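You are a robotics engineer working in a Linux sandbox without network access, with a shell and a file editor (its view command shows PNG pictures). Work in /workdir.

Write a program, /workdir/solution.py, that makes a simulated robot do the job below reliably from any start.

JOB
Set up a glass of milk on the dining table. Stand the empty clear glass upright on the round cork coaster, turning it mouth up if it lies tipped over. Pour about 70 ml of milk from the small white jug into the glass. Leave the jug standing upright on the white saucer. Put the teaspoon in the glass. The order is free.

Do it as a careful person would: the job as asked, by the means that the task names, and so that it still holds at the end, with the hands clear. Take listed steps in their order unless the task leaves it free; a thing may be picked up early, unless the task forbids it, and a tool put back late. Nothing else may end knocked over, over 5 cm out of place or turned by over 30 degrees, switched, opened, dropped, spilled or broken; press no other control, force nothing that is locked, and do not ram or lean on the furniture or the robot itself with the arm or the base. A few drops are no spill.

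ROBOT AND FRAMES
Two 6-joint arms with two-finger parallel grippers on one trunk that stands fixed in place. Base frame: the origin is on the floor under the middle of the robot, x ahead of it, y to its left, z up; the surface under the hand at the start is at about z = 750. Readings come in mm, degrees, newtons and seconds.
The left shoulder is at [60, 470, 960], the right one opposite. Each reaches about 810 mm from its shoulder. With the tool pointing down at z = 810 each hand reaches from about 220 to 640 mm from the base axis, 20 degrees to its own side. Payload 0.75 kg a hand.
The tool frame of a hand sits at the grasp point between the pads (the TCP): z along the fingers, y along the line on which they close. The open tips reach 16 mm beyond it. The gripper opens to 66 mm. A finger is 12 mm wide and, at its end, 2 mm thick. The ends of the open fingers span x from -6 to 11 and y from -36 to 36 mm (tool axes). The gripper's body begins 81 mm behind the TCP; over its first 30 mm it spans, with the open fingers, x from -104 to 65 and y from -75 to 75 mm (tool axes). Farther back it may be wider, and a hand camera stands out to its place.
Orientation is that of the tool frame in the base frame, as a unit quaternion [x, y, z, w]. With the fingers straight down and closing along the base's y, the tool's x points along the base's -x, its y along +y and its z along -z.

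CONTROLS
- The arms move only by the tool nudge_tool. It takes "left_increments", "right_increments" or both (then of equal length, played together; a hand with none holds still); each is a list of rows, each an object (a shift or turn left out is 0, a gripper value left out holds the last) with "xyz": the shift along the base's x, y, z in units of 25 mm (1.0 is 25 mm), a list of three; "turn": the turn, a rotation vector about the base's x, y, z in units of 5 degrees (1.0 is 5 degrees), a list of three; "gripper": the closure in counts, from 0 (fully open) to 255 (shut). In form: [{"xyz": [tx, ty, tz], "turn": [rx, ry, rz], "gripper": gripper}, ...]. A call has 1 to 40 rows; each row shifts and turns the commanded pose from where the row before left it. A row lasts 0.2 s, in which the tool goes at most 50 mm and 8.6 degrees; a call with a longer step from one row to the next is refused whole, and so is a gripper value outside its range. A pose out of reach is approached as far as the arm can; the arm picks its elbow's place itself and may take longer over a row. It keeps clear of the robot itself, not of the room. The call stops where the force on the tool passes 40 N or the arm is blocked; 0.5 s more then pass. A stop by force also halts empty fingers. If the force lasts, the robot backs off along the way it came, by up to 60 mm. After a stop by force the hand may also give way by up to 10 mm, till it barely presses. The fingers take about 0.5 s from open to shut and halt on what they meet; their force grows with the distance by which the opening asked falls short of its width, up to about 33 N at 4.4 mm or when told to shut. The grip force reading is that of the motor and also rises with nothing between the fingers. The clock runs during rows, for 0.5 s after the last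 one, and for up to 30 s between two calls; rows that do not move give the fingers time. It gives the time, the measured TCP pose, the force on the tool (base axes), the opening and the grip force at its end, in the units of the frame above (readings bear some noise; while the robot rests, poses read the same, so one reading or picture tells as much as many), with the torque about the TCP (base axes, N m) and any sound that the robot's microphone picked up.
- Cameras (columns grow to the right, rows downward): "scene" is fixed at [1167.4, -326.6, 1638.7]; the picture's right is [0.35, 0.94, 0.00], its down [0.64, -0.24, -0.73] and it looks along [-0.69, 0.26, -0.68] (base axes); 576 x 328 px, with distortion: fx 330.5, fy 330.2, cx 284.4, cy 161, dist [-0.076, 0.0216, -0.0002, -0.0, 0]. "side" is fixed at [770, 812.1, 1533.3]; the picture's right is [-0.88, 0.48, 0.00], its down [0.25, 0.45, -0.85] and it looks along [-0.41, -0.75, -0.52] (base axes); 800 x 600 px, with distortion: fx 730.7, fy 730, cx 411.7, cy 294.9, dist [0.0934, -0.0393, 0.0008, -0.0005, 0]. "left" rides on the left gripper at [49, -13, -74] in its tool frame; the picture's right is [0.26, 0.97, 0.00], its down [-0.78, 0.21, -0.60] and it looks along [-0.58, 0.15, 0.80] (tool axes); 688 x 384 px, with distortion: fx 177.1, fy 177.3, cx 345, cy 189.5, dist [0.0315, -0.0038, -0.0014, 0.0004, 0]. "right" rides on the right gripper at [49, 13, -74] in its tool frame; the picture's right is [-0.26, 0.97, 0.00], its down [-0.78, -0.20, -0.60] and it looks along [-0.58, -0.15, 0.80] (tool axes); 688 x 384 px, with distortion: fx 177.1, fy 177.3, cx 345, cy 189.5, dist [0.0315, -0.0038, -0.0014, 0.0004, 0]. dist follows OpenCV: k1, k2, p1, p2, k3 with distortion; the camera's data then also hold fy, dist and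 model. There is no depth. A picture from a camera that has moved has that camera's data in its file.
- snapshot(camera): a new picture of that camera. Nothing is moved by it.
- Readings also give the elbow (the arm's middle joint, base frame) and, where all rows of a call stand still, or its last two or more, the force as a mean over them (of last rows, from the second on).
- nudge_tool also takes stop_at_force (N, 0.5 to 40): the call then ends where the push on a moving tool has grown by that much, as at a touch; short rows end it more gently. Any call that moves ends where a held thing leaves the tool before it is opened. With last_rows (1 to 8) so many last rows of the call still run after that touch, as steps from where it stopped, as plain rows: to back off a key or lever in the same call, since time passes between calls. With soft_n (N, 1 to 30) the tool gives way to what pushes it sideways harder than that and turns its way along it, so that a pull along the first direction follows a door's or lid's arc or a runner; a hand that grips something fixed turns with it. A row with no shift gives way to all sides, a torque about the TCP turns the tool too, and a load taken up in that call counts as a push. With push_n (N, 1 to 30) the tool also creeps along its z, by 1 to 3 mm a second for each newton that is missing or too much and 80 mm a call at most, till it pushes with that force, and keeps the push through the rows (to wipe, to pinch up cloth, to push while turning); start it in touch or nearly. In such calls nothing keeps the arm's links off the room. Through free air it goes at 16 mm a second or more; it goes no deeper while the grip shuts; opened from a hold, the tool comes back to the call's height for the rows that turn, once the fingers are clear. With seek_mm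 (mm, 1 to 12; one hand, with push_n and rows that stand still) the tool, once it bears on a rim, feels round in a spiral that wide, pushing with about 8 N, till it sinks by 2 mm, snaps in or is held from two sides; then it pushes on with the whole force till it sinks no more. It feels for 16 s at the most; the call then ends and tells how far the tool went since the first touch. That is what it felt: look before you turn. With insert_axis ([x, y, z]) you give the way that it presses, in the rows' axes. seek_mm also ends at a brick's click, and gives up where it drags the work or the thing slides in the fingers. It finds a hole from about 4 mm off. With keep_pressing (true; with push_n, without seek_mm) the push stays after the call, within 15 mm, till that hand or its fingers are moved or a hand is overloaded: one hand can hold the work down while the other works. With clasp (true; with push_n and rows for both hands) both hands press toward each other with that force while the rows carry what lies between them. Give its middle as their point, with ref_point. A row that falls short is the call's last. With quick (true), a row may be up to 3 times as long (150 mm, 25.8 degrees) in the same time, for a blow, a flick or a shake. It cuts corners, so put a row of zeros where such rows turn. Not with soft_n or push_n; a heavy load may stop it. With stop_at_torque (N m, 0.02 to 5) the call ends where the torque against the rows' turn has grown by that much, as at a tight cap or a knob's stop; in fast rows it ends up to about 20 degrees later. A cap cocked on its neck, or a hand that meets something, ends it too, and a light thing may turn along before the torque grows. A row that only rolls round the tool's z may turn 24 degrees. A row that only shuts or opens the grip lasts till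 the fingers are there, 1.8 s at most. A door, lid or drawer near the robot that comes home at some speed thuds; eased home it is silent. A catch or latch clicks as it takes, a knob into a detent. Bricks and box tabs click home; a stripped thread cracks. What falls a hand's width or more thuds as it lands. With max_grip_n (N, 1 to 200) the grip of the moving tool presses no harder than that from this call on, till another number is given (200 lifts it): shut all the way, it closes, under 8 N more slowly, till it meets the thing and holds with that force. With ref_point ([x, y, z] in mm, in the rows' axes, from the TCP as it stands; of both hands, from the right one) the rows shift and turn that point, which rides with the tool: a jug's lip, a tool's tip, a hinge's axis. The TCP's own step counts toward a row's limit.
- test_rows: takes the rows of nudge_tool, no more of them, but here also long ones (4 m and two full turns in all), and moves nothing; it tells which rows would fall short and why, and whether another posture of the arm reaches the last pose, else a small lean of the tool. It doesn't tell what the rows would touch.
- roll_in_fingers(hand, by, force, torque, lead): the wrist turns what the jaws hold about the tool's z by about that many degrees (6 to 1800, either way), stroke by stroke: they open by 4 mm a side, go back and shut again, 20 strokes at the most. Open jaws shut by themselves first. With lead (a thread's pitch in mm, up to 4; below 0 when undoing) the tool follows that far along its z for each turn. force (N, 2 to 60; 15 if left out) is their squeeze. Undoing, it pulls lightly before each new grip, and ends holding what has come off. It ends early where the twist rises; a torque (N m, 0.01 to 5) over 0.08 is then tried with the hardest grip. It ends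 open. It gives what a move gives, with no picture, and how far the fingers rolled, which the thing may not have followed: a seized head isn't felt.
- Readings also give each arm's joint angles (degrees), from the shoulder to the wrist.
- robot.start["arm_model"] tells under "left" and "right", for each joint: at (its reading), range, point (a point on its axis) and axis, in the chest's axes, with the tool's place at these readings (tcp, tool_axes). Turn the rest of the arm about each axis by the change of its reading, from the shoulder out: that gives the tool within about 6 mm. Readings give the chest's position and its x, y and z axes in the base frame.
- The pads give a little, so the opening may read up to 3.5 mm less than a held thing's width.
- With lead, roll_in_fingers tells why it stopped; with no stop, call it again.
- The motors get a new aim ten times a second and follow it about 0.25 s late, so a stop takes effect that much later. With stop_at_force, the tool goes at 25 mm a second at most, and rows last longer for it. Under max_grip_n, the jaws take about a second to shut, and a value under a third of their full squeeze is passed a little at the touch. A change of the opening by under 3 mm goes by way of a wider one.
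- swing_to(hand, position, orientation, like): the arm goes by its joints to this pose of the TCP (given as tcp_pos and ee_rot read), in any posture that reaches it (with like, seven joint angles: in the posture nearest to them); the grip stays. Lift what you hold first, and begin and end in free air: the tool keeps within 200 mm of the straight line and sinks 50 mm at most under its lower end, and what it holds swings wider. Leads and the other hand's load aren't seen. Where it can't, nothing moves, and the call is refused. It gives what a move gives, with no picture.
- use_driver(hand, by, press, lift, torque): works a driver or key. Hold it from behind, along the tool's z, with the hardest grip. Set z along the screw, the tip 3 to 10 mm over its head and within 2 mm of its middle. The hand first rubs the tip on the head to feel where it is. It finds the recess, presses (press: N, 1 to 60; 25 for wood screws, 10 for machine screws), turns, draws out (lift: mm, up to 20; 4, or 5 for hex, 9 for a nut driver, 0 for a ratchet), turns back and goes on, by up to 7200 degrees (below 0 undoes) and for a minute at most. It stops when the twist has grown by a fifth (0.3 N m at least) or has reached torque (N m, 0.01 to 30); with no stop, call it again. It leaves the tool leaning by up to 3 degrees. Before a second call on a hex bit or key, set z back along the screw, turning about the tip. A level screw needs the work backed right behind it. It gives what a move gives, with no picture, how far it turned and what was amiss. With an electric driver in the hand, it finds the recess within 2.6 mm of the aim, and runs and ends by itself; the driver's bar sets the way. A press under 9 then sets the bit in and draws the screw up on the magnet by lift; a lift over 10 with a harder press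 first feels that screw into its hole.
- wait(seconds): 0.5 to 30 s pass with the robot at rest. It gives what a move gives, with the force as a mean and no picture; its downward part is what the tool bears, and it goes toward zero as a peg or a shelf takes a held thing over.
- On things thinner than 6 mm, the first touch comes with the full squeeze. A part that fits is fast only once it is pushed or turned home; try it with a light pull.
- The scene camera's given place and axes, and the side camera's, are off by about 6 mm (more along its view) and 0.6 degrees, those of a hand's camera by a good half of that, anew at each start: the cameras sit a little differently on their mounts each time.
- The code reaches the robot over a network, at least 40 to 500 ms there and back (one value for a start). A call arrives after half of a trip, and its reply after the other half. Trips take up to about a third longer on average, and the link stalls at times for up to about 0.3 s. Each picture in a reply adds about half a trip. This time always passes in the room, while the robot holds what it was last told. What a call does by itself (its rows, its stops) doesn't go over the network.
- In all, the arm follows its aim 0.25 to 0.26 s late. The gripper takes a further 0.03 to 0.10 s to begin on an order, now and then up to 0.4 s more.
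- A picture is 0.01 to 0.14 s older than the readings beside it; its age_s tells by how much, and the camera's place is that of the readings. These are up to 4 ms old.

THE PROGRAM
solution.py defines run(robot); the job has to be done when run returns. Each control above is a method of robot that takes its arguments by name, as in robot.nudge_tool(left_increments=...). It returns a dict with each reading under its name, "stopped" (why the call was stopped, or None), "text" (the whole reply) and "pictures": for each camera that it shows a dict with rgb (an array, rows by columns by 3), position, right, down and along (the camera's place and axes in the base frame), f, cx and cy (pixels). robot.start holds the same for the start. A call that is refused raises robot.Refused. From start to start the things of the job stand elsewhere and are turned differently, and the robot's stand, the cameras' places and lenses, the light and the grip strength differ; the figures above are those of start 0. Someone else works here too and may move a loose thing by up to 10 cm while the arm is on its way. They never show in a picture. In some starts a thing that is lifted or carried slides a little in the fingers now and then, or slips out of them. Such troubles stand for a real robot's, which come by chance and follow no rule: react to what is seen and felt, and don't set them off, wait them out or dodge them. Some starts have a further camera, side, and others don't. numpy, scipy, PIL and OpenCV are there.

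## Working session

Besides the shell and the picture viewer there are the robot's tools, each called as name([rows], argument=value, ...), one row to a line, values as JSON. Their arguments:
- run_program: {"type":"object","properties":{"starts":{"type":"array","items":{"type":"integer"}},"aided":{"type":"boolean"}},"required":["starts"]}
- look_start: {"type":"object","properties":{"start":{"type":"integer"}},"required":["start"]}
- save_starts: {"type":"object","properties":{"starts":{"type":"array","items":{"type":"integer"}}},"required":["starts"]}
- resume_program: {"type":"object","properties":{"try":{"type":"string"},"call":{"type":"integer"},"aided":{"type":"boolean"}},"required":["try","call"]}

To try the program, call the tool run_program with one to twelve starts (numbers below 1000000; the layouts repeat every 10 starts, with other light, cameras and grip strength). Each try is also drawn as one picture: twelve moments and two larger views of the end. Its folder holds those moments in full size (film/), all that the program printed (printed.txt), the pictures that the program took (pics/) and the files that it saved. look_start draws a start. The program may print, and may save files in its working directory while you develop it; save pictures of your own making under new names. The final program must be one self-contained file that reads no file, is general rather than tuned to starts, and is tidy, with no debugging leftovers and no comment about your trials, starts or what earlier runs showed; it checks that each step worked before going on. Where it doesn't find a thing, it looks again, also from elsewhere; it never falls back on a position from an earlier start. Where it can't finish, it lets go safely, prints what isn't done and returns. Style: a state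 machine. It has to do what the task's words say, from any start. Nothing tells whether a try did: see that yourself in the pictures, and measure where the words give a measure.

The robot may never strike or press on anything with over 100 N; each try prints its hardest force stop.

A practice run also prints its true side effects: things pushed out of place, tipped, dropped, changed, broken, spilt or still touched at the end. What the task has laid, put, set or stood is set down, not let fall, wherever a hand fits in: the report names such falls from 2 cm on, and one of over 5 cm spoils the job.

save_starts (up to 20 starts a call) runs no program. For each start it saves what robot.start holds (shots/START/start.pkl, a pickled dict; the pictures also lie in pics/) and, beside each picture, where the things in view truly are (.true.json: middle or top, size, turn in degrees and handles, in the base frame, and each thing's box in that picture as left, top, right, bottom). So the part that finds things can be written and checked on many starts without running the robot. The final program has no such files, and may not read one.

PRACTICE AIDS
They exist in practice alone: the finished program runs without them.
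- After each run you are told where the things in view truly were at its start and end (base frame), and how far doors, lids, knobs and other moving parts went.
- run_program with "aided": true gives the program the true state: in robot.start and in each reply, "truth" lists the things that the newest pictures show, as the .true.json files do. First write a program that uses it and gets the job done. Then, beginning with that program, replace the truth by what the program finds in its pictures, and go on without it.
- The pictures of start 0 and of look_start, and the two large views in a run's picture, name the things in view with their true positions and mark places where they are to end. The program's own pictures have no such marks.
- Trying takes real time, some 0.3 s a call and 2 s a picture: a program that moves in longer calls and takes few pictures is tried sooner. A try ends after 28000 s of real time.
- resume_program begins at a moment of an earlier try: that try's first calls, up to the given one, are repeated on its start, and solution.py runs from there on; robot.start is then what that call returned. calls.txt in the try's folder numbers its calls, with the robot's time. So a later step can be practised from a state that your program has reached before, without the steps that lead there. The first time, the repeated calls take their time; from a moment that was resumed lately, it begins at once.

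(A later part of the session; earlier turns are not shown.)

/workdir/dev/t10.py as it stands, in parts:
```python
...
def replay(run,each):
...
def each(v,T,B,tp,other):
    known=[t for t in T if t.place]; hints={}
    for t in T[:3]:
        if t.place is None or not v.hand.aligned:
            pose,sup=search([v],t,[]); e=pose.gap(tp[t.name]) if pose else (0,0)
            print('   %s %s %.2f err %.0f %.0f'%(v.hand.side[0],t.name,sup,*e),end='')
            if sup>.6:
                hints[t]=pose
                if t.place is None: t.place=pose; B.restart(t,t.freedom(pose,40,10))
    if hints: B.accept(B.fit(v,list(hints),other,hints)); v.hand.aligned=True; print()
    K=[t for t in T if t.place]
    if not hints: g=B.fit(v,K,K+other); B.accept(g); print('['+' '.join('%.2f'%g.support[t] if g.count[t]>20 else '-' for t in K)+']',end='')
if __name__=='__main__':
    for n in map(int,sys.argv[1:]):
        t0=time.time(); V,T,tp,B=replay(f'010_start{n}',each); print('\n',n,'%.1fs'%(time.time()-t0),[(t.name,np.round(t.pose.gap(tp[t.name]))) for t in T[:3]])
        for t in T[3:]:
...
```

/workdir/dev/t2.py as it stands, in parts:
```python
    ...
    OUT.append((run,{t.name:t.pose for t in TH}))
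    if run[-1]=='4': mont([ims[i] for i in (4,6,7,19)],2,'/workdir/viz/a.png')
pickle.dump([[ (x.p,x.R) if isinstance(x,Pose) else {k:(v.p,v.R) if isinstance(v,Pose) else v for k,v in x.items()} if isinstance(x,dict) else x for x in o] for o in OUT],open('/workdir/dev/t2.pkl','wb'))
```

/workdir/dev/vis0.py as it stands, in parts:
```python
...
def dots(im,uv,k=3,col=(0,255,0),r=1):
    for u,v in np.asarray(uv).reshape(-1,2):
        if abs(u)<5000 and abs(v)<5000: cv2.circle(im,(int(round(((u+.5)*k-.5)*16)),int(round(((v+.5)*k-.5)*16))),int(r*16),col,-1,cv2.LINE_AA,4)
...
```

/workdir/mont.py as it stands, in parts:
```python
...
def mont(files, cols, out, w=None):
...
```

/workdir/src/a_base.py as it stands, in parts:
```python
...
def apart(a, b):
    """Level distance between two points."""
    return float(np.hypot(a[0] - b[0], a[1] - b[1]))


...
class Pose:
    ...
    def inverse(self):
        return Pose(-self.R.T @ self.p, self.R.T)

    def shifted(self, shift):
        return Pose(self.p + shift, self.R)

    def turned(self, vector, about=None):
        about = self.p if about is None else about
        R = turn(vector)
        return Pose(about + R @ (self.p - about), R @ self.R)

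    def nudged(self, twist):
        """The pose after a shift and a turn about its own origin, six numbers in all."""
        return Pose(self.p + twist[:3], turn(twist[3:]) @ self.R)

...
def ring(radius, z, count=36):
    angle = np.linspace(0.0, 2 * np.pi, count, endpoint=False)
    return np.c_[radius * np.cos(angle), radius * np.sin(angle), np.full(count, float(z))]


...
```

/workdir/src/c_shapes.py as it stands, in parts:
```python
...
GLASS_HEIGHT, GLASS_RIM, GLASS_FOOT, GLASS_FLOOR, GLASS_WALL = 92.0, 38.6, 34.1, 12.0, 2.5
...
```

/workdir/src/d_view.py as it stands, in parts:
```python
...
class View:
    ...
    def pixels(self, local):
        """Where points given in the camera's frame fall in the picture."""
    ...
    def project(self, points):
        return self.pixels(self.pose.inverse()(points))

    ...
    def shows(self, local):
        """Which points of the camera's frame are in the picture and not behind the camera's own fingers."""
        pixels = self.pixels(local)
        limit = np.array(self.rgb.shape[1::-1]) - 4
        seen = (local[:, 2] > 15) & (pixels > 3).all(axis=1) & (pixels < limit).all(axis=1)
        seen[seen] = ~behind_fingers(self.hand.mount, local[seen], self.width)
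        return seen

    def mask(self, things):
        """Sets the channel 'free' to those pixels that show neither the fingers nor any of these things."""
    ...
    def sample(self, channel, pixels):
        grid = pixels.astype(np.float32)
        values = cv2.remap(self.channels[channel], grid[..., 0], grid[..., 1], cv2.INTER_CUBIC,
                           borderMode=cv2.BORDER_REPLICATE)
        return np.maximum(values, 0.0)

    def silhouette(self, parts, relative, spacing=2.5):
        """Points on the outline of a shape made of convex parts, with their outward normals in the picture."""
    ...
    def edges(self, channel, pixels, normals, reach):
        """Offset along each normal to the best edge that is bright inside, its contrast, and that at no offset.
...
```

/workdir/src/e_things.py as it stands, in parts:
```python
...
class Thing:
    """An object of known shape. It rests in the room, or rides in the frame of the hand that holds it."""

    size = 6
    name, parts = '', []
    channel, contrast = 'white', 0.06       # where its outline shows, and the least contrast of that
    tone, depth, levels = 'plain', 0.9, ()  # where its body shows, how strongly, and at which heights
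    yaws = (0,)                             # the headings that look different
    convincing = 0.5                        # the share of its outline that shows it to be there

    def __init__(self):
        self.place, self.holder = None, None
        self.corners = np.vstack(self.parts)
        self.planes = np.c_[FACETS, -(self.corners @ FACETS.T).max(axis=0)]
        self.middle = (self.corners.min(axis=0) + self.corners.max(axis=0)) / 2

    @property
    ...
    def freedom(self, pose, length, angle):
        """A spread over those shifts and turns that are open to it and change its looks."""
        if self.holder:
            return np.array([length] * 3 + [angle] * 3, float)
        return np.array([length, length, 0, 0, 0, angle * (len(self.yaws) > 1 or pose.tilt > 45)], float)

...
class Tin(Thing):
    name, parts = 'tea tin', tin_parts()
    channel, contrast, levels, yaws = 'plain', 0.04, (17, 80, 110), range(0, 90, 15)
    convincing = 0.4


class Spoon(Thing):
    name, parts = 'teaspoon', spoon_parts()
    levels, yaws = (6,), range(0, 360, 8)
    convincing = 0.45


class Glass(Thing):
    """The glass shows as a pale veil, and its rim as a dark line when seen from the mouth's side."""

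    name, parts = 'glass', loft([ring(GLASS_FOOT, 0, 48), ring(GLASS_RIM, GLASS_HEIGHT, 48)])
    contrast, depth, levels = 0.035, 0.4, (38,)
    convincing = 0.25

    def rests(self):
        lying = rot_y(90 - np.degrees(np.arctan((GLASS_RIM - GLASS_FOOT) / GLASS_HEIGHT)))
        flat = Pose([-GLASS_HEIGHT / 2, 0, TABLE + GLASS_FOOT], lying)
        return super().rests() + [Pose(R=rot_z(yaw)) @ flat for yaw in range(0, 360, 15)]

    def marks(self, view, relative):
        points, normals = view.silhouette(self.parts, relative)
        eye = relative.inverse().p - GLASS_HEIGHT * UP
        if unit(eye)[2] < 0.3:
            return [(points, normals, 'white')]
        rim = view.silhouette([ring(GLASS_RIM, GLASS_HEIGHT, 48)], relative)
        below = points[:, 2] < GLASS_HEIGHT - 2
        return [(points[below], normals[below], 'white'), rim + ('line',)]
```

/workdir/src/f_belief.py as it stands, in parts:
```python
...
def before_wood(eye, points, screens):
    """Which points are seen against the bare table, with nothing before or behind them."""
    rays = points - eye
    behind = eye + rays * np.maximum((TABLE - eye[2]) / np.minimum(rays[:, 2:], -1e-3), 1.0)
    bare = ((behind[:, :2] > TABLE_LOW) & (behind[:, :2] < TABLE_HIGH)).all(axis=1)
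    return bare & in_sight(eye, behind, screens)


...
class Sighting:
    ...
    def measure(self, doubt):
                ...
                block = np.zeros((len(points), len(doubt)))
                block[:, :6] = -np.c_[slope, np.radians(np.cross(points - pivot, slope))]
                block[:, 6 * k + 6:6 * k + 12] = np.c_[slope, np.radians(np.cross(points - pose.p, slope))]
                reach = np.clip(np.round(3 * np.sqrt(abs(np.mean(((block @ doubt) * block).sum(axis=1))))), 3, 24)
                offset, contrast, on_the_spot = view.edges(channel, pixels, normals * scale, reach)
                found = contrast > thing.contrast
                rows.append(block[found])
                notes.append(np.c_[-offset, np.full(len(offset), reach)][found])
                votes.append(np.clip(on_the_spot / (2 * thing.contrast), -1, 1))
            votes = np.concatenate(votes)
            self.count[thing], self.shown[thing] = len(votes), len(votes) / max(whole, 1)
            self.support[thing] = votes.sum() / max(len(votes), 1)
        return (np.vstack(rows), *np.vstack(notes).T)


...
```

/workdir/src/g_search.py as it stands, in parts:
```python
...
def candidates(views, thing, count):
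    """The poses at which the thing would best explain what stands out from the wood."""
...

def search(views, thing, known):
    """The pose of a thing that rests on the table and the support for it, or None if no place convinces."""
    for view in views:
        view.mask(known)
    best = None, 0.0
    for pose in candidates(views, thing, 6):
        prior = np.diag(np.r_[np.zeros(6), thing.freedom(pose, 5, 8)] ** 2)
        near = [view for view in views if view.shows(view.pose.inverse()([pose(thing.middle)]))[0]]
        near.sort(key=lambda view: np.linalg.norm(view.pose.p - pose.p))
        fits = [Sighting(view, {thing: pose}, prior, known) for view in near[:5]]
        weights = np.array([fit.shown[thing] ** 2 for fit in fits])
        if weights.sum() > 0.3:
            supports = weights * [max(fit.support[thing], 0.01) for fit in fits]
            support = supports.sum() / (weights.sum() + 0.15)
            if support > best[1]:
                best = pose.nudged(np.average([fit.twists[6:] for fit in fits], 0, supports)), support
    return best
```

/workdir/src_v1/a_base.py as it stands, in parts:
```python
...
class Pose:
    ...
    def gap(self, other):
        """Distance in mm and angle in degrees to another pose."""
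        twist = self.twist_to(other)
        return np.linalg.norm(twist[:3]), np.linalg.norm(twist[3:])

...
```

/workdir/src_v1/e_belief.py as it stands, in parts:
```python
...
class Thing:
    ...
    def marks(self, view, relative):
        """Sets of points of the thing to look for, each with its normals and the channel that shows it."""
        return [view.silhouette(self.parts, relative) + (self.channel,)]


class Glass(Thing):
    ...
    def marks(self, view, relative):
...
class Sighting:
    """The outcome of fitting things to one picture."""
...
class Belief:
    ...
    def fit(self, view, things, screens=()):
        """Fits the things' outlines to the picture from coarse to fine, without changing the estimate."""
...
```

```bash
cd /workdir && cat > dev/t11.py <<'E'
exec(open('/workdir/dev/t10.py').read().split("if __name__")[0].replace("print(","(lambda *a,**k:0)("))
for n in range(40,50):
    V,T,tp,B=replay(f'010_start{n}',each); print(n,[np.round(t.pose.gap(tp[t.name])[0]) for t in T[:3]])
    for t in T[3:]:
        known=[k for k in T if k.place]
        for v in V: v.mask(known)
        out=[]
        for pose in candidates(V,t,6):
            prior = np.diag(np.r_[np.zeros(6), t.freedom(pose, 5, 8)] ** 2)
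            near = [view for view in V if view.shows(view.pose.inverse()([pose(t.middle)]))[0]]
            near.sort(key=lambda view: np.linalg.norm(view.pose.p - pose.p))
            fits = [Sighting(view, {t: pose}, prior, known) for view in near[:5]]
            w=np.array([f.shown[t]**2 for f in fits]); s=(w*[f.support[t] for f in fits]).sum()/(w.sum()+.15)
            out.append('%.2f(%d,%d)'%(s,apart(pose(t.middle),tp[t.name](t.middle)),pose.gap(tp[t.name])[1]))
        t.place=search(V,t,known)[0]; print('   ',t.name[:5],*out)
E
python dev/t11.py
```

```text
40 [np.float64(4.0), np.float64(1.0), np.float64(3.0)]
    tea t 0.72(6,0) 0.72(6,75) 0.04(650,45) 0.10(293,0) 0.08(287,45) 0.03(643,0)
    teasp 0.87(4,1) 0.22(92,158) 0.42(1,178) 0.19(91,169) 0.14(32,41) 0.10(84,118)
    glass 0.64(6,0) 0.60(6,165) 0.14(10,120) 0.15(11,59) 0.21(19,89) 0.13(18,180)
41 [np.float64(7.0), np.float64(8.0), np.float64(4.0)]
    tea t 0.70(7,0) 0.68(7,75) 0.02(680,29) 0.17(129,0) 0.17(132,75) 0.01(685,75)
    teasp 0.96(5,4) 0.36(85,180) 0.39(4,180) 0.23(25,36) 0.25(82,148) 0.27(81,140)
    glass 0.74(3,180) 0.69(3,0) 0.25(11,75) 0.25(7,105) 0.19(3,60) 0.22(7,120)
42 [np.float64(6.0), np.float64(3.0), np.float64(1.0)]
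    tea t 0.64(7,0) 0.63(7,75) 0.02(674,45) 0.02(680,0) 0.23(126,0) 0.14(123,75)
    teasp 0.90(0,0) 0.33(92,176) 0.22(25,31) 0.15(87,144) 0.17(87,144) 0.19(30,40)
    glass 0.63(7,180) 0.70(5,0) 0.27(12,135) 0.16(5,60) 0.39(12,135) 0.19(7,75)
43 [np.float64(5.0), np.float64(5.0), np.float64(5.0)]
    tea t 0.70(9,0) 0.68(12,75) 0.01(668,45) 0.15(132,0) 0.18(135,75) 0.01(509,45)
    teasp 0.95(2,0) 0.35(93,175) 0.44(6,175) 0.26(89,144) 0.22(31,39) 0.21(87,128)
    glass 0.69(5,180) 0.64(3,0) 0.23(9,75) 0.27(3,105) 0.17(3,60) 0.28(9,135)
44 [np.float64(2.0), np.float64(1.0), np.float64(2.0)]
    tea t 0.62(6,0) 0.66(6,75) 0.03(655,45) 0.15(120,0) 0.16(126,75) 0.03(655,0)
    teasp 0.90(2,3) 0.29(86,173) 0.22(83,139) 0.19(25,35) 0.40(3,179) 0.20(31,36)
    glass 0.65(3,0) 0.69(3,180) 0.19(6,135) 0.15(6,45) 0.22(13,75) 0.26(9,105)
45 [np.float64(2.0), np.float64(1.0), np.float64(2.0)]
    tea t 0.70(4,2) 0.64(7,73) 0.26(142,12) 0.17(136,73) 0.00(664,43) 0.02(667,2)
    teasp 0.96(0,0) 0.34(89,177) 0.19(85,135) 0.16(81,128) 0.45(0,175) 0.22(28,32)
    glass 0.62(0,180) 0.73(0,0) 0.22(14,180) 0.20(0,135) 0.12(4,45) 0.17(6,135)
46 [np.float64(7.0), np.float64(3.0), np.float64(7.0)]
    tea t 0.64(3,0) 0.62(4,75) 0.05(552,0) 0.24(123,0) 0.08(551,75) 0.17(126,75)
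    teasp 0.95(9,2) 0.36(97,169) 0.27(98,149) 0.20(27,34) 0.19(44,45) 0.46(8,178)
    glass 0.68(7,0) 0.60(7,180) 0.19(7,60) 0.20(3,104) 0.14(7,45) 0.19(4,135)
47 [np.float64(3.0), np.float64(5.0), np.float64(1.0)]
    tea t 0.66(9,0) 0.65(6,75) 0.02(654,45) 0.17(129,0) 0.03(501,45) -0.00(652,0)
    teasp 0.95(2,4) 0.28(91,173) 0.46(5,179) 0.24(93,154) 0.28(28,35) 0.19(89,133)
    glass 0.77(0,180) 0.65(3,0) 0.22(3,60) 0.24(14,75) 0.26(6,120) 0.31(7,135)
48 [np.float64(7.0), np.float64(5.0), np.float64(4.0)]
    tea t 0.66(14,0) 0.67(14,75) 0.09(268,45) 0.09(268,0) 0.01(636,45) 0.01(498,60)
    teasp 0.84(4,1) 0.12(466,167) 0.19(92,151) 0.32(89,177) 0.06(447,64) 0.09(444,47)
    glass 0.65(7,180) 0.39(10,15) 0.15(16,135) 0.16(11,45) 0.14(9,75) 0.17(7,105)
49 [np.float64(7.0), np.float64(6.0), np.float64(6.0)]
    tea t 0.68(13,0) 0.64(11,75) 0.01(662,29) 0.01(507,60) -0.00(657,75) 0.04(565,0)
    teasp 0.90(4,5) 0.46(3,178) 0.34(91,174) 0.30(26,34) 0.29(92,154) 0.19(84,126)
    glass 0.74(3,0) 0.67(3,180) 0.21(8,120) 0.22(4,60) 0.21(7,120) 0.23(10,75)
```

```bash
cd /workdir && cat > dev/t12.py <<'E'
exec(open('/workdir/dev/t10.py').read().split("if __name__")[0].replace("print(","(lambda *a,**k:0)("))
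ims=[]
for n in (41,43,47,48):
    V,T,tp,B=replay(f'010_start{n}',each); t=T[5]; pose=tp['glass']
    near = [view for view in V if view.shows(view.pose.inverse()([pose(t.middle)]))[0]]
    near.sort(key=lambda view: np.linalg.norm(view.pose.p - pose.p))
    for v in near[:6]:
        prior = np.diag(np.r_[np.zeros(6), t.freedom(pose, 5, 8)] ** 2)
        f=Sighting(v,{t:pose},prior,[]); t.place=f.pose(t); k=4.5
        uv=v.project(t.centre); im=up(v.rgb,k,.65)
        rel=v.pose.inverse()@t.pose
        for X,N,line in t.marks(v,rel):
            if len(X): c=rel(X[::2]); dots(im,v.pixels(c[v.shows(c)]),k,(0,0,255) if line=='line' else (0,255,0),.9)
        ims.append(cv2.getRectSubPix(im,(330,330),tuple(uv*k)))
mont(ims,6,'/workdir/viz/a.png')
E
python dev/t12.py
```

```text
(no output)
```

View /workdir/viz/a.png

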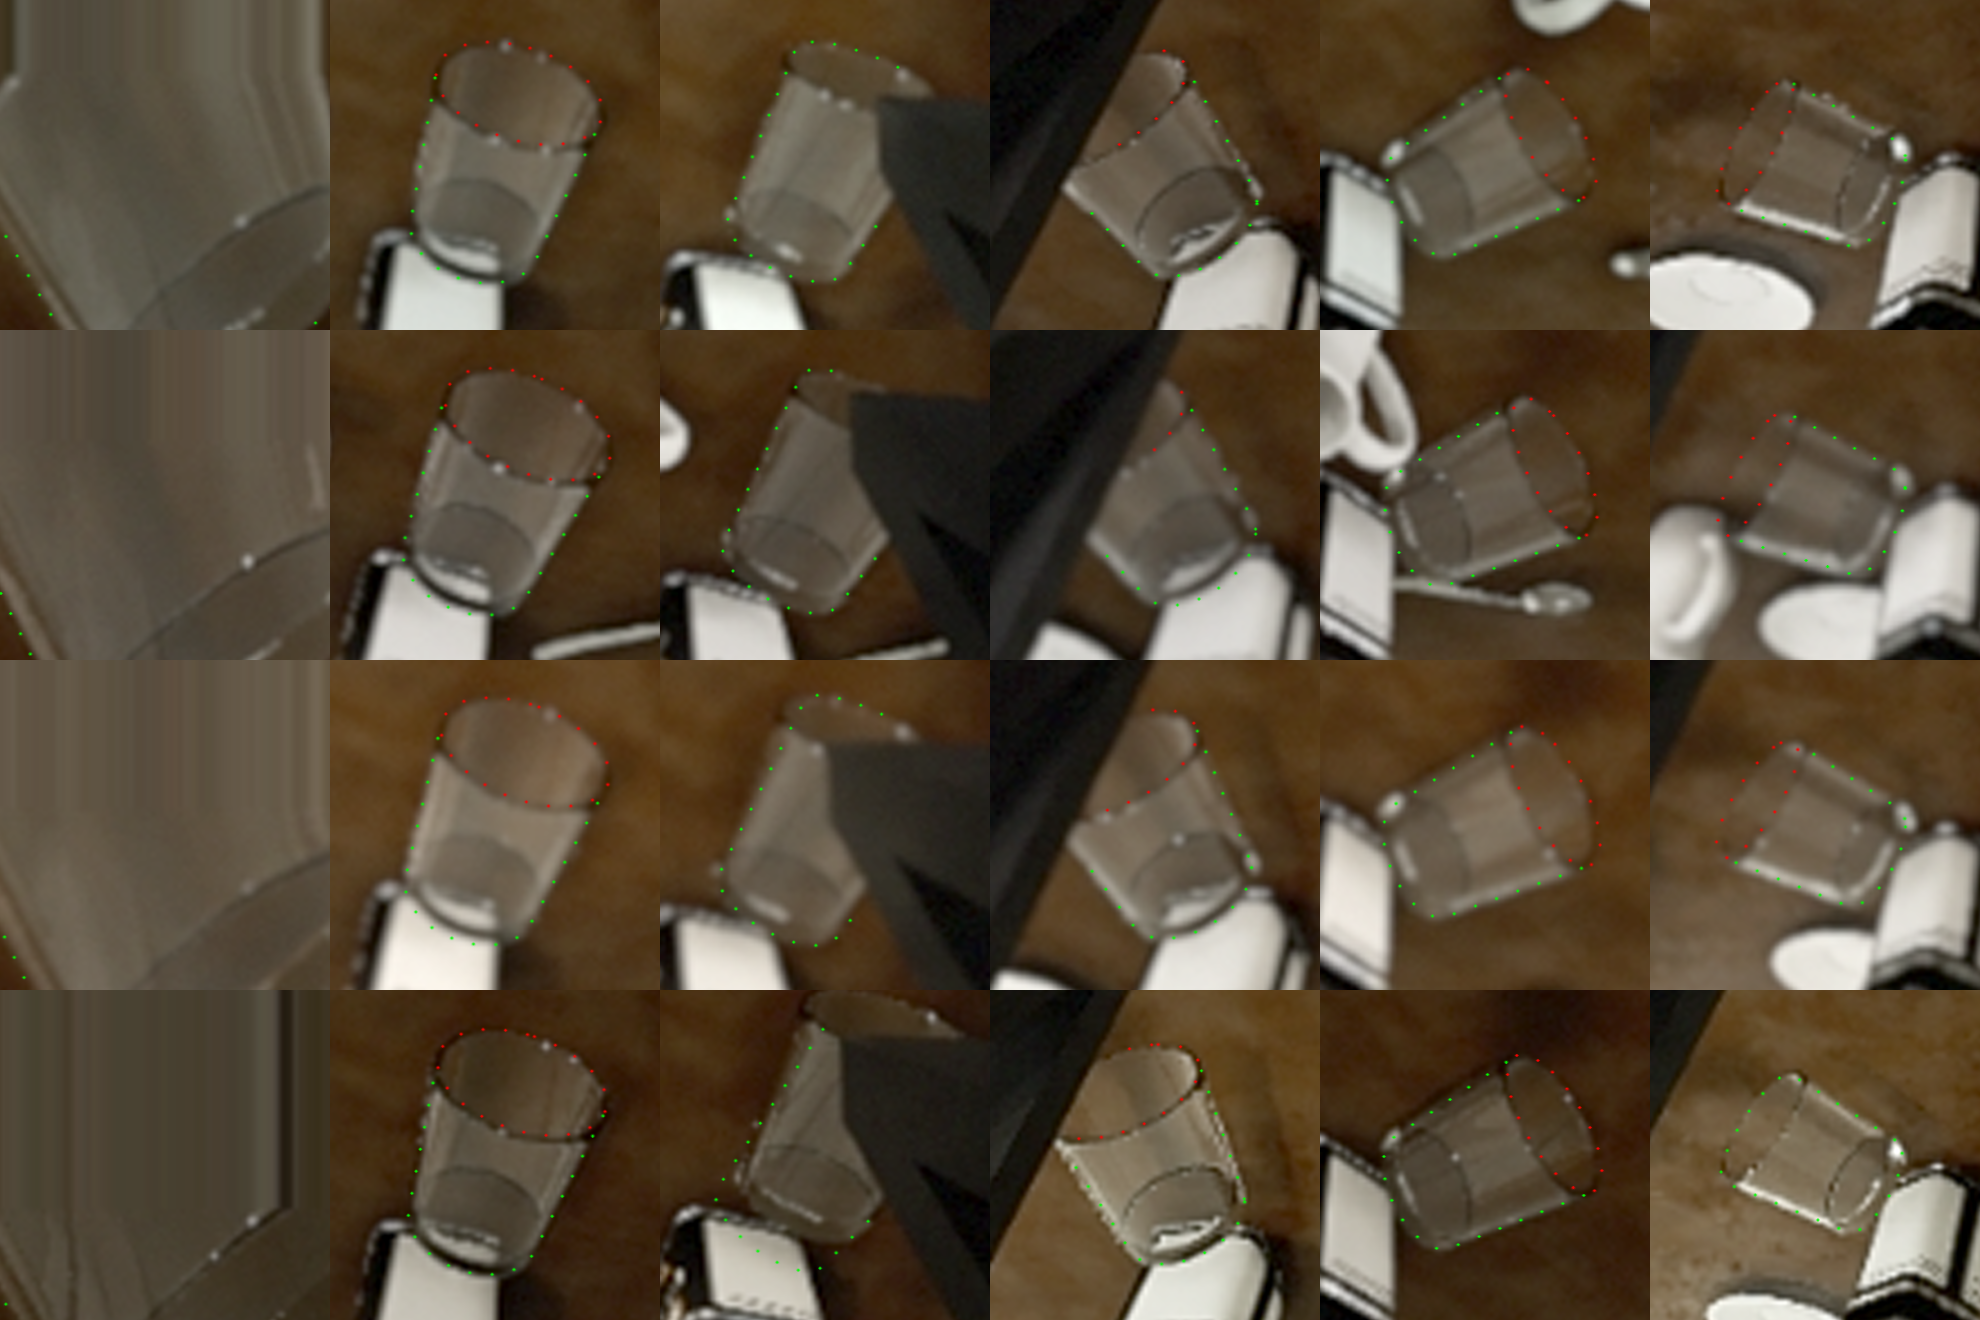

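```bash
cd /workdir && cat > dev/t12.py <<'E'
exec(open('/workdir/dev/t10.py').read().split("if __name__")[0].replace("print(","(lambda *a,**k:0)("))
acc=0; Z=np.arange(4,22,.5); Rr=np.arange(28,36,.25)
for n in range(40,50):
    V,T,tp,B=replay(f'010_start{n}',each); t=T[5]; T[3].place=tp['tea tin']; known=T[:4]
    for v in V: v.mask(known)
    res=[]
    for flip in (0,180):
        pose=tp['glass'].turned([0,0,flip],tp['glass'](t.middle)).shifted([-4,2,0])
        near = [view for view in V if view.shows(view.pose.inverse()([pose(t.middle)]))[0]]
        near.sort(key=lambda view: np.linalg.norm(view.pose.p - pose.p)); A=[];b=[]; sn=[]
        for v in near[:6]:
            prior = np.diag(np.r_[np.zeros(6), t.freedom(pose, 5, 8)] ** 2)
            f=Sighting(v,{t:pose},prior,known); P=f.pose(t); rel=v.pose.inverse()@P
            X,N=v.silhouette(t.parts,rel,1.5); ok=v.shows(rel(X))&(X[:,2]>14)&(X[:,2]<78)&before_wood(v.pose.p,P(X),known); X,N=X[ok],N[ok]
            if len(X)<15: continue
            px=v.pixels(rel(X)); off,c,_=v.edges('white',px,N,4); sc=((v.pixels(rel(X*[1.01,1.01,1]))-px)*N).sum(1)/.36
            g=c>t.contrast; A+=list(X[g,2]); b+=list((off/sc)[g])
            if not flip and f.support[t]>.55 and v.hand.side=='right':
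                S=np.zeros((len(Z),len(Rr)))
                for i,z in enumerate(Z):
                    for j,r in enumerate(Rr):
                        Y=ring(r,z,60); Y=Y[(P(Y)[:,2]>800)]; px=v.pixels(rel(Y)); S[i,j]=np.mean(np.log(v.sample('white',px[None])+8))
                acc=acc+S-S.mean()
        A,b=np.array(A),np.array(b); res.append(np.median(b[A<38])-np.median(b[A>54]))
    print(n,np.array(res))
print(Z[np.argmin(acc,axis=0)]); print(Rr); print(acc.min(0))
E
python dev/t12.py
```

```text
40 [-0.52  2.02]
41 [-0.72  1.31]
42 [-0.56  0.6 ]
43 [-0.65  1.03]
44 [-0.35  0.71]
45 [-0.31  3.55]
46 [0.27 2.96]
47 [1.05 1.39]
48 [-0.74  2.51]
49 [0.02 2.58]
[21.5 21.5 21.5 21.5 21.5 21.5  4.   4.   4.   4.   4.   4.   4.   4.   4.   4.   4.   4.   4.   4.   4.   4.   4.   4.5  4.5  5.   5.   5.5  5.5  6.   6.   6.5]
[28.   28.25 28.5  28.75 29.   29.25 29.5  29.75 30.   30.25 30.5  30.75 31.   31.25 31.5  31.75 32.   32.25 32.5  32.75 33.   33.25 33.5  33.75 34.   34.25 34.5  34.75 35.   35.25 35.5  35.75]
[ -4.16  -3.94  -3.72  -3.48  -3.26  -3.05  -3.53  -4.27  -4.98  -5.72  -6.44  -7.17  -7.86  -8.55  -9.21  -9.41 -10.04 -10.65 -11.15 -11.61 -11.98 -12.25 -12.44 -12.65 -12.92 -13.21 -13.56 -13.92 -14.31 -14.73 -15.17
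 -15.59]
```

```bash
cd /workdir && cat > dev/t12.py <<'E'
exec(open('/workdir/dev/t10.py').read().split("if __name__")[0].replace("print(","(lambda *a,**k:0)("))
for n in range(40,50):
    V,T,tp,B=replay(f'010_start{n}',each); t=T[5]; T[3].place=tp['tea tin']; known=T[:4]
    for v in V: v.mask(known)
    res=[]
    for flip in (0,180):
        pose=tp['glass'].turned([0,0,flip],tp['glass'](t.middle)).shifted([-4,2,0])
        near = [view for view in V if view.shows(view.pose.inverse()([pose(t.middle)]))[0]]
        near.sort(key=lambda view: np.linalg.norm(view.pose.p - pose.p)); A=[];b=[]; sn=[]; s2=[]
        for v in near[:6]:
            prior = np.diag(np.r_[np.zeros(6), t.freedom(pose, 5, 8)] ** 2)
            f=Sighting(v,{t:pose},prior,known); P=f.pose(t); rel=v.pose.inverse()@P
            X,N=v.silhouette([ring(GLASS_RIM,92,48)],rel,1.5); ok=v.shows(rel(X))&(P(X)[:,2]>790)&before_wood(v.pose.p,P(X),known); X,N=X[ok],N[ok]
            if len(X)>10:
                px=v.pixels(rel(X)); off,c,spot=v.edges('line',px,N,3); A+=list(np.clip(spot/.07,-1,1)); b+=list((c>.035)&(abs(off)<1))
            X,N=v.silhouette(t.parts,rel,1.5); ok=v.shows(rel(X))&before_wood(v.pose.p,P(X),known); X,N=X[ok],N[ok]
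            if len(X)>10:
                px=v.pixels(rel(X)); off,c,spot=v.edges('white',px,N,3); sn+=list((c>.035)&(abs(off)<.7)); s2+=list(np.clip(spot/.2,-1,1))
        res.append([np.mean(A),np.mean(b),np.mean(sn),np.mean(s2)])
    print(n,*np.array(res).T)
E
python dev/t12.py
```

```text
40 [ 0.36 -0.  ] [0.61 0.27] [0.62 0.48] [0.61 0.45]
41 [0.56 0.24] [0.78 0.29] [0.56 0.54] [0.56 0.52]
42 [0.62 0.37] [0.83 0.42] [0.47 0.47] [0.56 0.49]
43 [0.57 0.2 ] [0.83 0.27] [0.55 0.54] [0.53 0.46]
44 [0.61 0.14] [0.75 0.26] [0.52 0.61] [0.62 0.59]
45 [ 0.48 -0.01] [0.68 0.27] [0.56 0.43] [0.61 0.44]
46 [0.51 0.24] [0.71 0.39] [0.41 0.54] [0.51 0.55]
47 [0.51 0.38] [0.76 0.38] [0.5  0.53] [0.49 0.51]
48 [0.62 0.25] [0.8  0.36] [0.52 0.46] [0.51 0.41]
49 [0.2  0.31] [0.46 0.41] [0.52 0.5 ] [0.54 0.49]
```

```bash
cd /workdir && python - <<'E'
s=open('src/e_things.py').read()
a=s.index("        eye = relative.inverse().p"); 
s=s[:a]+'''        rim = view.silhouette([ring(GLASS_RIM, GLASS_HEIGHT, 48)], relative)
        below = points[:, 2] < GLASS_HEIGHT - 2
        return [(points[below], normals[below], 'white'), rim + ('line',)]
'''
s=s.replace("and its rim as a dark line when seen from the mouth's side.","and its rim as a dark line.")
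open('src/e_things.py','w').write(s)
s=open('src/f_belief.py').read()
s=s.replace("votes.append(np.clip(on_the_spot / (2 * thing.contrast), -1, 1))","votes.append(np.where(found & (np.abs(offset) < 1.0), 1.0, -0.3))")
open('src/f_belief.py','w').write(s)
E
sed -i 's/for t in T\[3:\]:/for t in T[3:]:/' dev/t11.py; python dev/t11.py | cut -c1-100 | grep -v '^4'
```

```text
    tea t 0.53(7,0) 0.46(10,75) -0.09(650,45) -0.13(290,29) -0.12(293,75) -0.11(646,0)
    teasp 0.82(4,1) 0.02(89,174) 0.28(4,178) -0.08(89,154) -0.04(93,142) 0.14(28,38)
    glass 0.60(9,0) 0.35(6,165) -0.01(10,120) -0.05(8,59) -0.04(19,180) 0.13(20,104)
    tea t 0.45(7,0) 0.42(5,75) -0.05(680,29) -0.05(679,75) -0.01(129,0) -0.03(132,75)
    teasp 0.90(5,4) 0.16(85,180) 0.24(4,180) -0.08(26,36) -0.04(82,148) -0.04(81,140)
    glass 0.24(4,180) 0.64(5,0) 0.02(11,75) -0.04(9,135) -0.05(3,60) -0.06(6,120)
    tea t 0.41(2,0) 0.43(3,75) -0.07(674,45) -0.06(680,0) -0.03(120,0) -0.08(114,75)
    teasp 0.85(3,0) 0.08(96,176) -0.08(27,31) -0.06(94,152) -0.14(90,144) -0.04(27,32)
    glass 0.29(2,180) 0.60(2,0) -0.02(8,135) -0.09(2,60) -0.12(17,59) 0.05(9,135)
    tea t 0.49(7,0) 0.48(7,75) -0.07(668,45) 0.04(132,75) 0.03(132,0) -0.05(665,0)
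    teasp 0.88(2,0) 0.11(89,175) 0.17(4,175) -0.08(87,136) -0.07(30,39) -0.17(54,72)
    glass 0.61(3,15) 0.19(3,165) 0.09(11,75) 0.07(6,105) 0.04(6,149) 0.05(6,30)
    tea t 0.43(6,0) 0.46(6,75) -0.08(656,45) -0.03(123,0) -0.06(126,75) -0.07(653,0)
    teasp 0.89(4,3) 0.08(86,173) -0.05(26,28) -0.12(25,35) -0.06(83,139) 0.21(3,179)
    glass 0.67(3,0) 0.35(3,165) 0.17(5,149) 0.04(3,45) 0.11(13,75) 0.01(9,105)
    tea t 0.49(4,2) 0.42(7,73) 0.06(142,12) -0.02(136,73) -0.07(664,43) -0.07(667,2)
    teasp 0.95(0,0) 0.14(89,177) -0.09(85,135) -0.14(81,128) 0.23(0,175) -0.03(28,32)
    glass 0.25(0,180) 0.58(0,0) 0.07(14,180) -0.06(0,135) -0.04(4,45) -0.07(6,135)
    tea t 0.47(4,0) 0.43(4,75) 0.00(553,0) 0.00(126,0) -0.05(552,75) -0.04(129,75)
    teasp 0.91(9,2) 0.16(96,169) 0.02(100,158) -0.04(37,38) -0.08(27,34) 0.22(8,178)
    glass 0.63(7,0) 0.32(7,180) 0.03(7,135) 0.00(4,60) 0.03(3,135) 0.01(5,45)
    tea t 0.43(7,0) 0.42(3,75) -0.08(654,45) -0.08(653,0) -0.11(498,45) -0.04(126,0)
    teasp 0.72(2,4) 0.02(92,173) 0.13(1,179) -0.09(88,154) -0.10(86,140) -0.05(28,35)
    glass 0.62(4,0) 0.30(3,180) -0.08(10,45) 0.02(3,120) 0.05(16,75) -0.02(12,105)
    tea t 0.44(14,0) 0.41(14,75) -0.16(268,45) -0.19(268,0) -0.07(636,45) -0.11(498,60)
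    teasp 0.78(4,1) -0.10(466,167) -0.01(92,151) 0.10(89,177) -0.13(447,64) -0.14(444,47)
    glass 0.35(7,180) 0.27(10,15) 0.07(16,135) 0.05(11,45) 0.03(9,75) 0.03(7,105)
    tea t 0.43(13,0) 0.38(11,75) -0.09(662,29) -0.06(507,60) -0.07(657,75) 0.00(565,0)
    teasp 0.85(4,5) 0.21(3,178) 0.09(91,174) -0.03(26,34) 0.00(92,154) -0.15(84,126)
    glass 0.66(3,0) 0.32(3,180) -0.02(8,120) -0.05(4,60) -0.04(7,120) 0.02(10,75)
```

```bash
cd /workdir && python - <<'E'
s=open('src/g_search.py').read()
a=s.index("def search(")
s=s[:a]+'''def examine(views, thing, pose, known):
    """Refines a guess of a resting thing's pose in the nearest views; returns the support for it and the pose."""
    near = [view for view in views if view.shows(view.pose.inverse()([pose(thing.middle)]))[0]]
    near.sort(key=lambda view: np.linalg.norm(view.pose.p - pose.p))
    support = 0.0
    for length, angle in ((5, 8), (3, 4)):
        prior = np.diag(np.r_[np.zeros(6), thing.freedom(pose, length, angle)] ** 2)
        fits = [Sighting(view, {thing: pose}, prior, known) for view in near[:6]]
        weights = np.array([fit.shown[thing] ** 2 for fit in fits])
        if weights.sum() < 0.2:
            return 0.0, pose
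        supports = np.array([max(fit.support[thing], 0.01) for fit in fits])
        support = weights @ supports / (weights.sum() + 0.1)
        pose = pose.nudged(np.average([fit.twists[6:] for fit in fits], 0, weights * supports ** 3))
    return support, pose


def search(views, thing, known):
    """The pose of a thing that rests on the table, or None if no place convinces."""
    for view in views:
        view.mask(known)
    support, pose = max((examine(views, thing, pose, known) for pose in candidates(views, thing, 6)),
                        key=lambda entry: entry[0])
    return pose if support > thing.convincing else None
'''
open('src/g_search.py','w').write(s)
s=open('src/e_things.py').read()
s=s.replace("flat for yaw in range(0, 360, 15)","flat for yaw in range(0, 360, 10)").replace("    convincing = 0.4\n","    convincing = 0.25\n").replace("convincing = 0.45","convincing = 0.4").replace("convincing = 0.5 ","convincing = 0.5 ")
s=s.replace('''0.4, (38,)
    convincing = 0.25''','''0.4, (38,)
    convincing = 0.3''')
open('src/e_things.py','w').write(s)
s=open('dev/t10.py').read()
s=s.replace("pose,sup=search([v],t,[]);","pose=search([v],t,[]); sup=1 if pose else 0;")
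open('dev/t10.py','w').write(s)
E
cat > dev/t11.py <<'E'
exec(open('/workdir/dev/t10.py').read().split("if __name__")[0].replace("print(","(lambda *a,**k:0)("))
for n in range(40,50):
    V,T,tp,B=replay(f'010_start{n}',each); print(n,*['%.0f'%t.pose.gap(tp[t.name])[0] for t in T[:3]],end=' | ')
    for t in T[3:]:
        known=[k for k in T if k.place]
        for v in V: v.mask(known)
        out=sorted([examine(V,t,p,known) for p in candidates(V,t,6)],key=lambda e:-e[0]); t.place=out[0][1]
        print(t.name[:5],*['%.2f(%d,%d)'%(s,apart(pose(t.middle),tp[t.name](t.middle)),pose.gap(tp[t.name])[1]) for s,pose in out[:2+(t is T[3])]],end=' | ')
    print()
E
python dev/t11.py
```

```text
40 4 1 3 | tea t 0.52(3,1) 0.43(4,84) 0.01(293,2) | teasp 0.85(4,1) 0.21(4,179) | glass 0.55(4,3) 0.32(3,174) | 
41 8 9 4 | tea t 0.44(4,0) 0.42(4,87) 0.05(132,81) | teasp 0.87(8,1) 0.22(6,172) | glass 0.63(6,0) 0.35(7,179) | 
42 6 3 3 | tea t 0.41(2,88) 0.40(2,0) 0.03(121,1) | teasp 0.88(2,0) 0.07(96,179) | glass 0.49(3,0) 0.32(7,179) | 
43 5 4 5 | tea t 0.49(6,0) 0.49(7,87) 0.08(134,6) | teasp 0.86(2,0) 0.14(4,177) | glass 0.57(5,3) 0.25(7,174) | 
44 3 1 2 | tea t 0.41(3,2) 0.38(2,85) 0.07(131,1) | teasp 0.91(3,0) 0.19(1,177) | glass 0.67(2,1) 0.35(5,175) | 
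45 2 1 2 | tea t 0.47(2,86) 0.45(2,0) 0.11(143,5) | teasp 0.95(0,0) 0.15(1,171) | glass 0.54(1,6) 0.27(6,175) | 
46 6 3 7 | tea t 0.49(3,2) 0.41(2,86) 0.04(126,78) | teasp 0.90(7,0) 0.22(7,179) | glass 0.53(3,0) 0.29(2,178) | 
47 3 5 1 | tea t 0.46(7,1) 0.42(7,86) 0.04(135,6) | teasp 0.69(6,0) 0.12(5,176) | glass 0.58(5,1) 0.31(6,178) | 
48 7 5 4 | tea t 0.38(9,1) 0.35(9,85) 0.01(266,3) | teasp 0.76(2,0) 0.12(90,179) | glass 0.54(5,2) 0.34(6,179) | 
49 7 5 6 | tea t 0.39(8,1) 0.38(9,83) 0.00(662,29) | teasp 0.79(5,0) 0.25(5,169) | glass 0.47(5,2) 0.27(8,174) | 
```

```bash
cd /workdir && cat > dev/t12.py <<'E'
exec(open('/workdir/dev/t10.py').read().split("if __name__")[0].replace("print(","(lambda *a,**k:0)("))
acc=0; Z=np.arange(2,22,1); Rr=np.arange(27,36,.5); acc2=0
for n in range(40,50):
    V,T,tp,B=replay(f'010_start{n}',each); t=T[5]; T[3].place=tp['tea tin']; known=T[:4]
    for v in V: v.mask(known)
    s,pose=examine(V,t,tp['glass'].shifted([-4,2,0]),known)
    for v in V:
        f=Sighting(v,{t:pose},np.diag(np.r_[np.zeros(6), t.freedom(pose, 3, 3)] ** 2),known)
        if f.support[t]<.55 or f.count[t]<60: continue
        P=f.pose(t); rel=v.pose.inverse()@P; S=np.zeros((len(Z),len(Rr)))
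        for i,z in enumerate(Z):
            for j,r in enumerate(Rr):
                X,N=v.silhouette([ring(r,z,48)],rel,1.); ok=v.shows(rel(X))&(P(X)[:,2]>785)
                if ok.sum()>3: S[i,j]=np.clip(v.edges('line',v.pixels(rel(X[ok])),N[ok],3)[2],-.15,.15).mean()
        acc=acc+S
print('     ',Rr); 
for z,a in zip(Z,acc): print('%3d'%z,np.round(a*10).astype(int))
E
python dev/t12.py
```

```text
      [27.  27.5 28.  28.5 29.  29.5 30.  30.5 31.  31.5 32.  32.5 33.  33.5 34.  34.5 35.  35.5]
  2 [0 2 4 6 7 8 9 9 9 9 9 8 7 6 6 5 4 3]
  3 [-5 -3 -1  1  4  5  7  8  9  9 10  9  9  9  9  8  8  7]
  4 [-9 -7 -5 -4 -1  1  3  5  7  8  9 10 10 10 10 10 10  9]
  5 [-10 -10  -9  -8  -6  -4  -2   1   3   5   7   8   9  10  10  10  11  11]
  6 [-10 -10 -10 -10  -9  -8  -6  -4  -2   1   3   5   7   8   9  10  10  11]
  7 [-10 -10 -10 -10 -10  -9  -9  -7  -6  -4  -2   1   3   5   6   8   9  10]
  8 [-10 -10 -11 -11 -11 -11 -10 -10  -9  -7  -6  -4  -1   1   3   5   7   8]
  9 [ -8  -9 -11 -12 -12 -13 -13 -12 -12 -11  -9  -7  -5  -3  -1   2   4   6]
 10 [ -4  -6  -8  -9 -11 -13 -14 -15 -15 -14 -13 -12 -10  -8  -5  -3   0   3]
 11 [  2   0  -2  -4  -7  -9 -11 -13 -15 -16 -16 -16 -14 -13 -11  -8  -5  -2]
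 12 [  5   4   2   1  -2  -4  -6  -9 -11 -12 -14 -14 -15 -14 -14 -12 -10  -7]
 13 [  6   5   4   3   1  -1  -3  -4  -6  -8 -10 -10 -11 -12 -12 -11 -10  -9]
 14 [ 6  5  4  3  2  1 -1 -2 -4 -5 -6 -7 -8 -8 -8 -8 -8 -7]
 15 [ 5  5  4  3  2  1  0 -1 -2 -4 -5 -5 -6 -6 -6 -6 -6 -5]
 16 [ 4  4  4  3  3  2  1  0 -1 -2 -3 -4 -4 -5 -5 -5 -4 -4]
 17 [ 3  3  3  3  2  2  1  0  0 -1 -2 -2 -3 -3 -3 -3 -3 -3]
 18 [ 2  2  2  2  2  2  1  1  0 -1 -1 -1 -2 -2 -2 -2 -2 -2]
 19 [ 2  2  2  2  2  1  1  1  0  0 -1 -1 -1 -1 -1 -1 -1 -1]
 20 [ 1  1  1  1  1  1  1  0  0  0  0  0 -1 -1 -1 -1  0  0]
 21 [ 1  1  1  1  1  1  0  0  0  0 -1 -1 -1  0  0  0  0  1]
```

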